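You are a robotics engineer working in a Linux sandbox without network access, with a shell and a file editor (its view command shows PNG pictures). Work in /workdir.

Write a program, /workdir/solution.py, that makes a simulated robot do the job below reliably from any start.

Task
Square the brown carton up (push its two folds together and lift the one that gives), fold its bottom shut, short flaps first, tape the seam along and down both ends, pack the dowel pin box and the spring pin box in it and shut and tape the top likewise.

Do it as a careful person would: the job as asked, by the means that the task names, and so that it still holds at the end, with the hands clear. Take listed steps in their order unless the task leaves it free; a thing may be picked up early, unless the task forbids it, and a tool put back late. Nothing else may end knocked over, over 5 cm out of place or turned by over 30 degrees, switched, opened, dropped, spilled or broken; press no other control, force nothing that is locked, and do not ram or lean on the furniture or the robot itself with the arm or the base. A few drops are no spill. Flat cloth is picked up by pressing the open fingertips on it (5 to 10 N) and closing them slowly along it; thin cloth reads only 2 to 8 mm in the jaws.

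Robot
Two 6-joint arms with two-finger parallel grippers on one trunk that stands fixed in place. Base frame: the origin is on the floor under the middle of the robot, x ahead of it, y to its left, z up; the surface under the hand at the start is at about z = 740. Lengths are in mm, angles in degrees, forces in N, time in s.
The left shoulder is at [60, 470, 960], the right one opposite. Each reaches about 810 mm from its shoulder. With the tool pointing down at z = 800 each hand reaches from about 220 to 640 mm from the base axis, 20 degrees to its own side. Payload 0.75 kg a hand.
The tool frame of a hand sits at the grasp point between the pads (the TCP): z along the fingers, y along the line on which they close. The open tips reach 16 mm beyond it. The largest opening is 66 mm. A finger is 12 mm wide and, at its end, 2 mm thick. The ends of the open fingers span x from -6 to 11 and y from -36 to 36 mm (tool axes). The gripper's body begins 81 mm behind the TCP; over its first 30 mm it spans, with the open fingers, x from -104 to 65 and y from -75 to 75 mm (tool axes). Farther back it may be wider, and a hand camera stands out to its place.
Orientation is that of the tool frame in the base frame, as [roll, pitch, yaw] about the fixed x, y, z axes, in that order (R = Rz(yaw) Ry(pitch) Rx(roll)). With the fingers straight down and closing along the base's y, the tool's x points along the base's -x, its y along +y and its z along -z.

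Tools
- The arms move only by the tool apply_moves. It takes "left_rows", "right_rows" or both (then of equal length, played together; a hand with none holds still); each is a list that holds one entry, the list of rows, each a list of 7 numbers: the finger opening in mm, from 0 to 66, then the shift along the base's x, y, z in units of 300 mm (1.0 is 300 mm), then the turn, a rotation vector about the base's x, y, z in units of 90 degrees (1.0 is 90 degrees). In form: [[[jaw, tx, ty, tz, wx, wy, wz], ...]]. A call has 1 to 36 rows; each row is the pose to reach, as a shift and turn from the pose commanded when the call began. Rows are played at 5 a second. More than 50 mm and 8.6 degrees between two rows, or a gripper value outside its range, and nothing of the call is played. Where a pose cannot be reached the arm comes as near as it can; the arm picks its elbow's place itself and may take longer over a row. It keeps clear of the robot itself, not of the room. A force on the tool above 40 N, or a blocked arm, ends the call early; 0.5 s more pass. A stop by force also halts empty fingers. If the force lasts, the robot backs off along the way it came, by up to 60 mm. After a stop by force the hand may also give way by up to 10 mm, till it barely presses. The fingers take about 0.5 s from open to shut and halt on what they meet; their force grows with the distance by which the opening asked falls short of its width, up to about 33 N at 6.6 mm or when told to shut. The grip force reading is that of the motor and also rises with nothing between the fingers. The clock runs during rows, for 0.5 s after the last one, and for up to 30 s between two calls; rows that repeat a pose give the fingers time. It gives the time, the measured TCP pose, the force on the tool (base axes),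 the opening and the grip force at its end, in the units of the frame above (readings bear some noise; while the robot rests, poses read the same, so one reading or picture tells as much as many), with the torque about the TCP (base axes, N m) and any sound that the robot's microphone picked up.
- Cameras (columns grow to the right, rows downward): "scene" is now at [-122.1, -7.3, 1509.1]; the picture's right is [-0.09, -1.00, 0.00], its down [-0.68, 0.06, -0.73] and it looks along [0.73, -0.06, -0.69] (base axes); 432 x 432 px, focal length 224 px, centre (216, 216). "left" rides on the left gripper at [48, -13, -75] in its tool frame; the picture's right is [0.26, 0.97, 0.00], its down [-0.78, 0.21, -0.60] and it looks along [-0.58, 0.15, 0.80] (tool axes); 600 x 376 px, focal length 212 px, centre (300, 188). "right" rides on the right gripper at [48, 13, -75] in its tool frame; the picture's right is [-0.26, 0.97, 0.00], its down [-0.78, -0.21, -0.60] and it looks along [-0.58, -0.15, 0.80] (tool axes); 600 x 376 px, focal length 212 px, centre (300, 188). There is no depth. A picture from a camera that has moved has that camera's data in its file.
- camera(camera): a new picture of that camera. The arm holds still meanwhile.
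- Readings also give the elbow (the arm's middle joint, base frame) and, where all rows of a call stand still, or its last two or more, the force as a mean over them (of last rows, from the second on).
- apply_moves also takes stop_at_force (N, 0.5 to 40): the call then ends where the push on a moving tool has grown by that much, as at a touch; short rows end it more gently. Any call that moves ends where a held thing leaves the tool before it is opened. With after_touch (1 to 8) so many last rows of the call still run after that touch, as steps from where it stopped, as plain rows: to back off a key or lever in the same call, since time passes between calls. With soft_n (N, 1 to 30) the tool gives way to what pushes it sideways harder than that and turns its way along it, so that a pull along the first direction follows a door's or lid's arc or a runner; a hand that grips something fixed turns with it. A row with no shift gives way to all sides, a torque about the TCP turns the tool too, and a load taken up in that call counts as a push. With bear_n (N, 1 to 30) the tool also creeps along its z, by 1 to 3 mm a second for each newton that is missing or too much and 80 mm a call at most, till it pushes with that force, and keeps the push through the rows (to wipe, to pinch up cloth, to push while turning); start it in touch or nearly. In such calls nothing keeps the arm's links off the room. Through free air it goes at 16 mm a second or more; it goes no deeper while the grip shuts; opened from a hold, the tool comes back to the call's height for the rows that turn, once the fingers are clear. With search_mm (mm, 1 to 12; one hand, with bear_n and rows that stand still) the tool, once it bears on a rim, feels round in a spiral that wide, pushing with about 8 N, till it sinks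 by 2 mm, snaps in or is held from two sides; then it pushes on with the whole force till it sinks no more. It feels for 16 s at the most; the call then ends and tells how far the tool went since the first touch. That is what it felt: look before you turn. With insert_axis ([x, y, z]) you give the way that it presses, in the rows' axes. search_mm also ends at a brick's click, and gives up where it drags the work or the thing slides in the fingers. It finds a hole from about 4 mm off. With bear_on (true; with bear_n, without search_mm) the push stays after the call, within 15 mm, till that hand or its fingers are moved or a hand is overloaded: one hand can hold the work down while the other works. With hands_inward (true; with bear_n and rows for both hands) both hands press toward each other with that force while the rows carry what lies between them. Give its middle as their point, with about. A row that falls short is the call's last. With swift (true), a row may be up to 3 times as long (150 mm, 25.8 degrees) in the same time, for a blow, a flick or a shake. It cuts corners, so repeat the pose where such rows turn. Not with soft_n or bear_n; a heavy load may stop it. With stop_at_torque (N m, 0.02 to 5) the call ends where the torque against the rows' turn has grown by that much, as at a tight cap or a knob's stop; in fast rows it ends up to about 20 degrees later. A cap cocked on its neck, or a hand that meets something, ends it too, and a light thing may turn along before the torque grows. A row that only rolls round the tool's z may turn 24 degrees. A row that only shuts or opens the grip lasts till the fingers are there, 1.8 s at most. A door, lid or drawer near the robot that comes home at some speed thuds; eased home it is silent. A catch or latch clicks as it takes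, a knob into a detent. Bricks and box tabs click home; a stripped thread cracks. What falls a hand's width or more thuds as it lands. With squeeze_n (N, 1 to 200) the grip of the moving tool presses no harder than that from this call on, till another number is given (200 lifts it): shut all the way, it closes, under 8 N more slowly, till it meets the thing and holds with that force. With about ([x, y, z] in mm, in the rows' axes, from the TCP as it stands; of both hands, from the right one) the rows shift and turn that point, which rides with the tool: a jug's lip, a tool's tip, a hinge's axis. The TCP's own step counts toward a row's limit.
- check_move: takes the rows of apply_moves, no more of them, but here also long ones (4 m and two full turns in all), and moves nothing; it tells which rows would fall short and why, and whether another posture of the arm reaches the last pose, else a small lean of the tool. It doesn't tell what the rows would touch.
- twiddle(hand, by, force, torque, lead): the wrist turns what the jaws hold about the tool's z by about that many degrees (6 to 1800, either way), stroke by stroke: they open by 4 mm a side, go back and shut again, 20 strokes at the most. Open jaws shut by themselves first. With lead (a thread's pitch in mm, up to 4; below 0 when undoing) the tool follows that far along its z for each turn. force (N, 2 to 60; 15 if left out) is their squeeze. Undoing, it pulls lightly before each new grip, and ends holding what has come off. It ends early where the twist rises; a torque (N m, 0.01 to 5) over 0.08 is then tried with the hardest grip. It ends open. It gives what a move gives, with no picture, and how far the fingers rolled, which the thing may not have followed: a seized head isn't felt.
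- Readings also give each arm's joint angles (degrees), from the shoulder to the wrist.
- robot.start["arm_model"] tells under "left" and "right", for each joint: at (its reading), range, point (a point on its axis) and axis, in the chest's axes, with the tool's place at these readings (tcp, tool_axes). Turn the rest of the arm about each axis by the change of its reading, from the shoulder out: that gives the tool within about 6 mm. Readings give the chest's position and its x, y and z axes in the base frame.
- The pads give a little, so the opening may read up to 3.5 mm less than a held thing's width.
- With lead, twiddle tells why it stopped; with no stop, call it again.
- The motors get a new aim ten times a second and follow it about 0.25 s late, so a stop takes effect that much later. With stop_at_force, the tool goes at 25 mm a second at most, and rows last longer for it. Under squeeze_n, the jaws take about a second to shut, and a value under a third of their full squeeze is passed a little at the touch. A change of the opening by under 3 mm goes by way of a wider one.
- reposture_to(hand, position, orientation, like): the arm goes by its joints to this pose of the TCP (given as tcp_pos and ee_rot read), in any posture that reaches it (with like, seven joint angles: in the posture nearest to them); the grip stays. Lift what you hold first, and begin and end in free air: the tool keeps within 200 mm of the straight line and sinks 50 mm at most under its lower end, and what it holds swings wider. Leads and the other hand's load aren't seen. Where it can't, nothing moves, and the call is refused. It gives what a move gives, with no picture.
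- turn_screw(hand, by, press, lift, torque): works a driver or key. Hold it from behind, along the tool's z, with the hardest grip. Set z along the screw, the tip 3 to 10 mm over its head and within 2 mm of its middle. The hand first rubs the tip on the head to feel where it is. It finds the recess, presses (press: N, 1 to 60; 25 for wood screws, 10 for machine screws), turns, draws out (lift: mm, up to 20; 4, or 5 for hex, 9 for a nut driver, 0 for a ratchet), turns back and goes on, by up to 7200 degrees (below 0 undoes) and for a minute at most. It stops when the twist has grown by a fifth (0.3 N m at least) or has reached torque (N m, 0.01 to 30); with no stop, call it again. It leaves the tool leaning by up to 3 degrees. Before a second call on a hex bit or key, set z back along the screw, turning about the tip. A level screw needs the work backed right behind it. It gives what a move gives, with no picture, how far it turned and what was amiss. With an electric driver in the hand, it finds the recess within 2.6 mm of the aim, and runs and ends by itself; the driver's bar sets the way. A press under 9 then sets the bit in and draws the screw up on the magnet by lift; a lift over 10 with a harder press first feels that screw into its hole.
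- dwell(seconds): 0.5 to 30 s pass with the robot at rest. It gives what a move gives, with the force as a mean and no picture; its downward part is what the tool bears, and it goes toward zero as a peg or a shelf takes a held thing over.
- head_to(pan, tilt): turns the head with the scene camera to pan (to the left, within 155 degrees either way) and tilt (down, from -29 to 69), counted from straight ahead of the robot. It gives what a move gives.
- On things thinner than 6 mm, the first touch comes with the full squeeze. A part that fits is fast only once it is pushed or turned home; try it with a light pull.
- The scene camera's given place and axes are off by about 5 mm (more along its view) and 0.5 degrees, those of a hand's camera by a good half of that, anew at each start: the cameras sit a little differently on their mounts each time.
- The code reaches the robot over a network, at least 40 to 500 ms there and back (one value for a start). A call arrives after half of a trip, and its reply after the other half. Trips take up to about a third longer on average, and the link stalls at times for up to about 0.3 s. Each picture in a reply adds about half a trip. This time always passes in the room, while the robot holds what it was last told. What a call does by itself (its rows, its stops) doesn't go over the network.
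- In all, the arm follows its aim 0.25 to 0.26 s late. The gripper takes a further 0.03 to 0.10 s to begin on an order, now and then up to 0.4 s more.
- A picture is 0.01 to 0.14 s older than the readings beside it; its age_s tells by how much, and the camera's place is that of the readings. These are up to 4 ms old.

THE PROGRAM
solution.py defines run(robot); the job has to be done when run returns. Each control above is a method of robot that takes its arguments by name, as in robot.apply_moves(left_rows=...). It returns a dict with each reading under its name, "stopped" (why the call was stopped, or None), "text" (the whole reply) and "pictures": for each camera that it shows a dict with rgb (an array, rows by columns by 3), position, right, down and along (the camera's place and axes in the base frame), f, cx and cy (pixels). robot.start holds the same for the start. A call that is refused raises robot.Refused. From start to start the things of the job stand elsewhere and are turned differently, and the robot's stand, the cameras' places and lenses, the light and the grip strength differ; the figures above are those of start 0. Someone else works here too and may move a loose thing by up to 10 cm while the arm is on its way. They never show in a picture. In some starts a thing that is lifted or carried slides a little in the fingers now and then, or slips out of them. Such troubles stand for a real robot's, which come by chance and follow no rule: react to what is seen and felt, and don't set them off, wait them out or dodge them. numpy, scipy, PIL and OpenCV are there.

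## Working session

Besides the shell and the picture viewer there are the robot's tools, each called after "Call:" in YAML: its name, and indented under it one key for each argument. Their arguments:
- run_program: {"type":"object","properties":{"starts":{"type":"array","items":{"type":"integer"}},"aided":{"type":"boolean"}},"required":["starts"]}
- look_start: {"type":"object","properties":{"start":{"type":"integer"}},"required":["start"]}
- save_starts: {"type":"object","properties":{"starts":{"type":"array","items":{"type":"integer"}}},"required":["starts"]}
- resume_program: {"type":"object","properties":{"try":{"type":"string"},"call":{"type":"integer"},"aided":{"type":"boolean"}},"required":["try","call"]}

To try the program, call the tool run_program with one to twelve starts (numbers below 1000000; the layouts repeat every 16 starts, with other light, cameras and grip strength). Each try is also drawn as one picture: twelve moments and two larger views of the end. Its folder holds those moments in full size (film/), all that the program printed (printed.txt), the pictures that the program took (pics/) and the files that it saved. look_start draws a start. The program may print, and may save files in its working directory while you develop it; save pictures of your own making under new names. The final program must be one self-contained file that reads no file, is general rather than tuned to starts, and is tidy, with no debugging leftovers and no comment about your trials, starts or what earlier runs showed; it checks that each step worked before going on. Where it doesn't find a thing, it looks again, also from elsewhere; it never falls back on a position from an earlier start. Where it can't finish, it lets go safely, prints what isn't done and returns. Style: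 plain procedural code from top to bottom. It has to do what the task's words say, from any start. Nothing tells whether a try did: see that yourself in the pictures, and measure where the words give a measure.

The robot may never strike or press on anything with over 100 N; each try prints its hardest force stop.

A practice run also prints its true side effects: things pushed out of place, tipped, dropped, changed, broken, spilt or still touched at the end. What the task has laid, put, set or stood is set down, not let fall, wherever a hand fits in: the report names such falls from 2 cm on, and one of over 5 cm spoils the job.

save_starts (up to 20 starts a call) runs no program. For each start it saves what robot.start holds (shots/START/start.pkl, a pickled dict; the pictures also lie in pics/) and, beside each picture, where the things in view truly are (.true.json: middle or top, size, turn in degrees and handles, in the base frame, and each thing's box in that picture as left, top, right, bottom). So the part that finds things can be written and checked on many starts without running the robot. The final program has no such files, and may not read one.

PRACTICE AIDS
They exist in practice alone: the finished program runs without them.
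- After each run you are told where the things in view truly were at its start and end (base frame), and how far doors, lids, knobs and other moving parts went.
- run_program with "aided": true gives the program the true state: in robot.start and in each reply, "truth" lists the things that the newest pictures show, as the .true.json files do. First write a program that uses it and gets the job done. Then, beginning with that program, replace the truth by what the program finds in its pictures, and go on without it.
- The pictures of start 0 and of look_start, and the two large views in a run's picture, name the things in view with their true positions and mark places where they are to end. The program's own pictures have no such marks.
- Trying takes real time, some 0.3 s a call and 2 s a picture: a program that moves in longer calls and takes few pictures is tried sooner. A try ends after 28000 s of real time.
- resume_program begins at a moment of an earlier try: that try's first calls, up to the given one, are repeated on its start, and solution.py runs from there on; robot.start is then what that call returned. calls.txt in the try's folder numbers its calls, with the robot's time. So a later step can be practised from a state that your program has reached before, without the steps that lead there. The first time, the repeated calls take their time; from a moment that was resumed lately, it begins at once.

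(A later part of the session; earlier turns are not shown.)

```bash
cd /workdir && ls && wc -l exp/*.py tools/*.py && cat tools/b.sh
```

```text
__pycache__
exp
pics
runs
shots
solution.py
start0
tools
view
    16 exp/c1.py
    14 exp/c2.py
     8 exp/c3.py
   357 exp/core.py
   355 exp/core_old.py
    83 exp/dev.py
    48 exp/dev2.py
    19 exp/e1.py
    22 exp/e10.py
    15 exp/e11.py
     9 exp/e12.py
    11 exp/e13.py
    24 exp/e14.py
    26 exp/e15.py
    13 exp/e16.py
    11 exp/e17.py
     8 exp/e18.py
    29 exp/e19.py
    17 exp/e2.py
     6 exp/e20.py
    16 exp/e21.py
    13 exp/e22.py
     8 exp/e23.py
    14 exp/e24.py
    17 exp/e25.py
    33 exp/e26.py
    35 exp/e27.py
     6 exp/e28.py
     2 exp/e29.py
    27 exp/e3.py
    11 exp/e30.py
    30 exp/e4.py
    21 exp/e5.py
    14 exp/e6.py
    32 exp/e7.py
    18 exp/e8.py
    17 exp/e9.py
   395 exp/flow.py
   751 exp/job.py
   648 exp/job_A.py
   701 exp/job_B.py
   226 exp/job_old.py
    67 exp/kin.py
    89 exp/lib0.py
    78 exp/lib1.py
    55 exp/m1.py
   370 exp/see.py
   370 exp/see_B.py
    55 exp/steps.py
    33 exp/x1.py
    23 tools/a1.py
    12 tools/a2.py
    12 tools/a3.py
    11 tools/cl.py
     8 tools/clampdump.py
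     8 tools/ctx.py
    38 tools/dry.py
    21 tools/force.py
    13 tools/g.py
    14 tools/handshape.py
    23 tools/lag.py
    44 tools/lag2.py
    22 tools/lag3.py
    14 tools/lag4.py
    13 tools/lag5.py
    15 tools/layouts.py
    18 tools/mont.py
     8 tools/moved.py
    49 tools/off.py
    14 tools/plot.py
     5 tools/rd.py
    12 tools/rect.py
    19 tools/sl.py
    13 tools/sq.py
    12 tools/sq2.py
    23 tools/stiff.py
    24 tools/t1.py
    20 tools/t2.py
    14 tools/t3.py
     8 tools/t4.py
     8 tools/t5.py
     9 tools/t6.py
     7 tools/t7.py
    12 tools/ts.py
    11 tools/u.py
     8 tools/u2.py
    10 tools/v1.py
    19 tools/v2.py
     8 tools/v3.py
    14 tools/v4.py
    11 tools/v5.py
    34 tools/v6.py
    11 tools/v7.py
    13 tools/v7b.py
     8 tools/v8.py
    12 tools/v9.py
    16 tools/vdata.py
    54 tools/vlib.py
    13 tools/w1.py
    27 tools/w10.py
    12 tools/w11.py
    12 tools/w12.py
    18 tools/w2.py
    10 tools/w3.py
    10 tools/w4.py
    14 tools/w5.py
    23 tools/w6.py
    11 tools/w7.py
    14 tools/w8.py
    11 tools/w9.py
     9 tools/zoom.py
  6222 total
#!/bin/bash
# build: b.sh [STOP [try call]]
cd /workdir
if [ -n "$2" ]; then R="('$2',$3)"; else R=None; fi
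(cat exp/core.py; echo "RESUME=$R; STOP=${1:-99}"; cat exp/dev.py exp/steps.py exp/job.py exp/see.py exp/flow.py exp/dev2.py) > solution.py
python -m py_compile solution.py
```

```bash
cd /workdir && cat exp/core.py
```

```text
import re
from contextlib import suppress
from itertools import product

import numpy as np
import cv2
from scipy.ndimage import map_coordinates
from scipy.optimize import least_squares
from scipy.spatial.transform import Rotation

X, Y, Z = np.eye(3)
HANDS = ("left", "right")
SIDE = {"left": 1, "right": -1}
SHOULDER = {h: np.array([60.0, 470 * SIDE[h], 960]) for h in HANDS}
LIMITS = np.array([[-172, 172], [-102, 68], [18, 175], [-172, 172], [-103, 124], [-172, 172]], float)
TOOL = np.array([[0, 0, 1], [0, 1, 0], [-1, 0, 0]], float)
SAG = np.array([0, 2.85, 1.05, 4.5, 1.3, 0])
FRICTION = np.array([0.15, 0.25, 0.36, 0.2, 0.27, 0.26])
FRICTION_LOAD = np.array([0, 1.6, 0.47, 0.6, 0, 0])
GIVE = np.array([0.26, 0.19, 0.2, 0.65, 0.54, 4])
LOAD_BEND = np.array([0, 0, 0, 17.5, 16, 0])
NO_LOAD = 0, np.zeros(3)

state = {"picture shift": np.zeros(2)}
arms = {h: {"load": NO_LOAD, "zero": np.zeros(6)} for h in HANDS}


class Trouble(Exception):
    """A step could not be done."""


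def vec(*v):
    return np.array(v, float)


def unit(v):
    return np.asarray(v, float) / np.linalg.norm(v)


def turn(axis, degrees):
    return Rotation.from_rotvec(unit(axis) * np.radians(degrees)).as_matrix()


def rotvec(R):
    return Rotation.from_matrix(R).as_rotvec()


def matrix(w):
    return Rotation.from_rotvec(w).as_matrix()


def angle(R):
    return np.degrees(np.linalg.norm(rotvec(R)))


def sin(d):
    return np.sin(np.radians(d))


def cos(d):
    return np.cos(np.radians(d))


def heading(d):
    return vec(cos(d), sin(d), 0)


def bearing(v):
    return np.degrees(np.arctan2(v[1], v[0]))


def wrap(d, period=360):
    return (d + period / 2) % period - period / 2


def frame(z, y):
    z = unit(z)
    y = unit(y - z * (y @ z))
    return np.column_stack([np.cross(y, z), y, z])


def rx(d):
    return np.array([[1, 0, 0], [0, cos(d), -sin(d)], [0, sin(d), cos(d)]])


def ry(d):
    return np.array([[cos(d), 0, sin(d)], [0, 1, 0], [-sin(d), 0, cos(d)]])


def rz(d):
    return np.array([[cos(d), -sin(d), 0], [sin(d), cos(d), 0], [0, 0, 1]])


# ---------------------------------------------------------------- arms

def links(hand, q, as_read=False):
    """TCP, tool axes, and each joint's axis and a point on it: where they truly are, or where the robot reads them."""
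    s = SIDE[hand]
    q = q if as_read else q + arms[hand]["zero"]
    shoulder = SHOULDER[hand]
    upper = rz(-s * q[0]) @ ry(q[1])
    elbow = shoulder + upper @ [60, 0, 300]
    fore = upper @ ry(q[2] - 90)
    wrist = elbow + 300 * fore[:, 0]
    rolled = fore @ rx(-s * q[3])
    end = rolled @ ry(q[4]) @ rx(-s * q[5])
    axes = np.array([-s * Z, upper[:, 1], upper[:, 1], -s * fore[:, 0], rolled[:, 1], -s * end[:, 0]])
    return wrist + 200 * end[:, 0], end @ TOOL, axes, np.array([shoulder, shoulder, elbow, wrist, wrist, wrist])


def solve(hand, p, R, near=None, flip=False, as_read=False):
    """Joint angles for a pose, in the posture nearest to near; None if it is too far away."""
    s = SIDE[hand]
    w = p - 200 * R[:, 2] - SHOULDER[hand]
    d, a = np.linalg.norm(w), np.hypot(60, 300)
    c1, c2 = (a * a + d * d - 9e4) / (2 * a * d), (a * a + 9e4 - d * d) / (600 * a)
    if max(abs(c1), abs(c2)) > 1:
        return None
    offset = np.degrees(np.arctan2(60, 300))
    q1 = np.degrees(np.arctan2(np.hypot(w[0], w[1]), w[2]) - np.arccos(c1)) - offset
    q2 = 180 - np.degrees(np.arccos(c2)) + offset
    M = (rz(bearing(w)) @ ry(q1 + q2 - 90)).T @ R @ TOOL.T
    q = vec(-s * bearing(w), q1, q2, -s * np.degrees(np.arctan2(M[1, 0], -M[2, 0])),
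            np.degrees(np.arccos(np.clip(M[0, 0], -1, 1))), -s * np.degrees(np.arctan2(M[0, 1], M[0, 2])))
    both = wrap(np.array([q, q * [1, 1, 1, 1, -1, 1] + [0, 0, 0, 180, 0, 180]]) - (0 if as_read else arms[hand]["zero"]))
    if near is None:
        return both[int(flip)]
    return min((near + wrap(c - near) for c in both), key=lambda c: np.abs(c - near).sum())


def slack(q):
    return -99 if q is None else np.minimum(q - LIMITS[:, 0], LIMITS[:, 1] - q).min()


def room(hand, poses, flip=False):
    """The least distance (degrees) from a joint's end, a straight wrist or a stretched elbow along a chain of poses."""
    q, least = None, 99
    for pose in poses:
        q = solve(hand, pose[0], pose[1], q, flip)
        least = min(least, slack(q))
        if q is None:
            break
        least = min(least, (-q[4] if flip else q[4]) - 5, (q[2] - 24) / 4)
    return least


def call(name, **args):
    reply = getattr(state["robot"], name)(**args)
    if "left_tcp_pos" in reply:
        state["reading"] = reply
    return reply


def reading(hand, name):
    return np.array(state["reading"][hand + "_" + name], float)


def pose_of(hand):
    return reading(hand, "tcp_pos"), Rotation.from_euler("xyz", reading(hand, "ee_rot"), degrees=True).as_matrix()


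def levers(hand, q, point, force=-Z):
    """The torque (N m) that a force at a point of the tool has about each joint."""
    p, R, axes, points = links(hand, q)
    return np.einsum("ij,ij->i", np.cross(p + R @ point - points, force), axes) / 1000


def joints(hand):
    """The measured joint angles, with the bend that the hand's load adds beyond the motors."""
    q = solve(hand, *pose_of(hand), reading(hand, "joint angles")[[0, 1, 3, 4, 5, 6]], as_read=True)
    mass, point = arms[hand]["load"]
    return q + mass * LOAD_BEND * levers(hand, q, point)


def felt(hand):
    return links(hand, joints(hand))[:2]


def goal_of(hand):
    return links(hand, arms[hand]["q"])[:2]


def lag(hand):
    return goal_of(hand)[0] - felt(hand)[0]


def adopt(hand):
    """Take the measured pose as both goal and command, as the robot does after a stop."""
    arms[hand].update(q=joints(hand), sent=pose_of(hand), way=np.zeros(6), bias=np.zeros(6), trim=np.zeros(3),
                      push=np.zeros(3))


def command(hand):
    """The pose to ask for so that the soft joints come to rest at the goal."""
    arm = arms[hand]
    mass, point = arm["load"]
    own, load = levers(hand, arm["q"], -100 * Z), mass * levers(hand, arm["q"], point)
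    droop = SAG * own + (9.81 * GIVE + LOAD_BEND) * load - GIVE * levers(hand, arm["q"], 16 * Z, arm["push"])
    q = arm["q"] + arm["bias"] - droop + (FRICTION + FRICTION_LOAD * np.abs(own + 0.5 * load)) * arm["way"]
    p, R = links(hand, np.clip(q, LIMITS[:, 0] - 2, LIMITS[:, 1] + 1), as_read=True)[:2]
    return p + arm["trim"], R


def between(a, b, t):
    return a[0] + (b[0] - a[0]) * t, matrix(rotvec(b[1] @ a[1].T) * t) @ a[1]


def steps(a, b, step, turn_step):
    return max(1, int(np.ceil(max(np.linalg.norm(b[0] - a[0]) / step, angle(b[1] @ a[1].T) / turn_step) - 1e-6)))


def play(plan, hold=0, pushes=None, may_stop=False, loose=False, **options):
    """Play equally long lists of joint goals; False if the robot stopped early and that was allowed.

    With loose, the rows go on when something slides out from between the fingers."""
    rows = {h: [arms[h]["sent"]] for h in plan}
    count = len(next(iter(plan.values())))
    for k in range(count):
        aims = {}
        for h in plan:
            arm = arms[h]
            if pushes and h in pushes:
                arm["push"] = arm["push"] + (pushes[h] - arm["push"]) / (count - k)
            arm["way"] = np.clip(arm["way"] + (plan[h][k] - arm["q"]) / 0.15, -1, 1)
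            arm["q"] = plan[h][k]
            aims[h] = command(h)
        n = max(steps(rows[h][-1], aims[h], 49, 8.4) for h in plan)
        for h in plan:
            last = rows[h][-1]
            rows[h] += [between(last, aims[h], (i + 1) / n) for i in range(n)]
    rows = {h: r[1:] + r[-1:] * hold for h, r in rows.items()}
    first = 0
    while first < len(next(iter(rows.values()))):
        args = {}
        for h, r in rows.items():
            p0, R0 = arms[h]["sent"]
            part = r[first:first + 36]
            args[h + "_rows"] = [[[float(arms[h]["jaw"]), *((p - p0) / 300).round(6).tolist(),
                                   *(rotvec(R @ R0.T) / (np.pi / 2)).round(6).tolist()] for p, R in part]]
            arms[h]["sent"] = part[-1]
        reply = call("apply_moves", **args, **options)
        slipped = re.search(r"row (\d+).*left the tool", reply["stopped"] or "")
        if slipped and loose:
            for h in plan:
                arms[h]["sent"] = pose_of(h)
            first += int(slipped.group(1))
        elif reply["stopped"] or "out of reach" in reply["text"]:
            for h in plan:
                adopt(h)
            if may_stop:
                return False
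            raise Trouble(reply["stopped"] or "a pose was out of reach")
        else:
            first += 36
    return True


def move(left=None, right=None, step=30, turn_step=6, hold=0, **options):
    """Straight moves through poses (position, axes); None keeps what the hand has."""
    routes = {h: r if isinstance(r, list) else [r] for h, r in zip(HANDS, (left, right)) if r is not None}
    plan = {h: [arms[h]["q"]] for h in routes}
    now = {h: goal_of(h) for h in routes}
    for k in range(max(map(len, routes.values()))):
        then = {}
        for h, r in routes.items():
            pose = (*r[min(k, len(r) - 1)], None, None)
            then[h] = tuple(now[h][i] if pose[i] is None else pose[i] for i in range(2))
        n = max(steps(now[h], then[h], step, turn_step) for h in routes)
        for h in routes:
            for i in range(n):
                q = solve(h, *between(now[h], then[h], (i + 1) / n), plan[h][-1])
                if slack(q) < 0:
                    raise Trouble(f"the {h} hand cannot reach {then[h][0].round()}")
                plan[h].append(q)
        now = then
    return play({h: p[1:] for h, p in plan.items()}, hold, **options)


def shift(left=None, right=None, **options):
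    return move(*[None if d is None else (goal_of(h)[0] + d,) for h, d in zip(HANDS, (left, right))], **options)


def posture(hand, pose, flip=False):
    q = solve(hand, *pose, flip=flip)
    if slack(q) < 0:
        raise Trouble(f"the {hand} hand cannot reach {pose[0].round()}")
    return q


def sweep(ends):
    """Go to joint angles through free air: the TCP along a line where it can, the wrist by its joints."""
    lines = {h: (goal_of(h)[0], links(h, q)[0]) for h, q in ends.items()}
    n = 1 + int(max(max(np.abs(q - arms[h]["q"]).max() / 7, np.linalg.norm(lines[h][1] - lines[h][0]) / 35)
                    for h, q in ends.items()))
    plan = {h: [] for h in ends}
    for h, (p0, p1) in lines.items():
        for t in np.arange(1, n + 1) / n:
            mixed = arms[h]["q"] + (ends[h] - arms[h]["q"]) * t
            for _ in range(3):
                tcp, _, axes, points = links(h, mixed)
                J = np.radians(np.cross(axes[:3], tcp - points[:3]).T)
                mixed[:3] += np.linalg.solve(J.T @ J + 0.3 * np.eye(3), J.T @ (p0 + (p1 - p0) * t - tcp))
                mixed = np.clip(mixed, LIMITS[:, 0], LIMITS[:, 1])
            plan[h].append(mixed)
    return play(plan)


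def swing(left=None, right=None, flip=False):
    return sweep({h: posture(h, pose, flip) for h, pose in zip(HANDS, (left, right)) if pose is not None})


def repose(hand, q, splits=3):
    """Let the robot go to joint angles by its own way, in parts if it must; this also sets its command anew."""
    arm = arms[hand]
    before = dict(arm)
    arm.update(way=np.clip((q - arm["q"]) / 0.15, -1, 1), q=q, bias=np.zeros(6), trim=np.zeros(3), push=np.zeros(3))
    p, R = arm["sent"] = command(hand)
    try:
        call("reposture_to", hand=hand, position=p.tolist(), like=np.insert(q, 2, 0).tolist(),
             orientation=Rotation.from_matrix(R).as_euler("xyz", degrees=True).tolist())
    except state["robot"].Refused as refusal:
        arm.update(before)
        if not splits:
            raise Trouble(f"the {hand} arm cannot change its posture") from refusal
        midway = (q + arm["q"]) / 2
        midway[4] = np.copysign(max(abs(midway[4]), 25), q[4])
        repose(hand, midway, splits - 1)
        repose(hand, q, splits - 1)


def settle(*hands, tolerance=2, tries=2):
    """Take out what is left between goal and reading, in free air."""
    for _ in range(tries):
        off = [h for h in hands if np.linalg.norm(lag(h)) > tolerance]
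        if not off:
            return
        for h in off:
            arm = arms[h]
            error = arm["q"] - joints(h)
            matters = np.abs(error) > [0.12, 0.12, 0.15, 0.3, 0.3, 0.5]
            arm["bias"] = arm["bias"] + 0.7 * error * matters
            arm["way"] = np.where(matters, np.sign(error), arm["way"])
        play({h: [arms[h]["q"]] for h in off})


def jaws(left=None, right=None, wait=3, **options):
    hands = [h for h, j in zip(HANDS, (left, right)) if j is not None]
    for h, j in zip(HANDS, (left, right)):
        if j is not None:
            arms[h]["jaw"] = j
    return play({h: [arms[h]["q"]] for h in hands}, wait, **options)


def press(left=None, right=None, rows=5, hold=0):
    """Let the hands push with these forces (N) where they stand, raising them row by row."""
    ends = {h: f for h, f in zip(HANDS, (left, right)) if f is not None}
    return play({h: [arms[h]["q"]] * rows for h in ends}, hold, ends)
```

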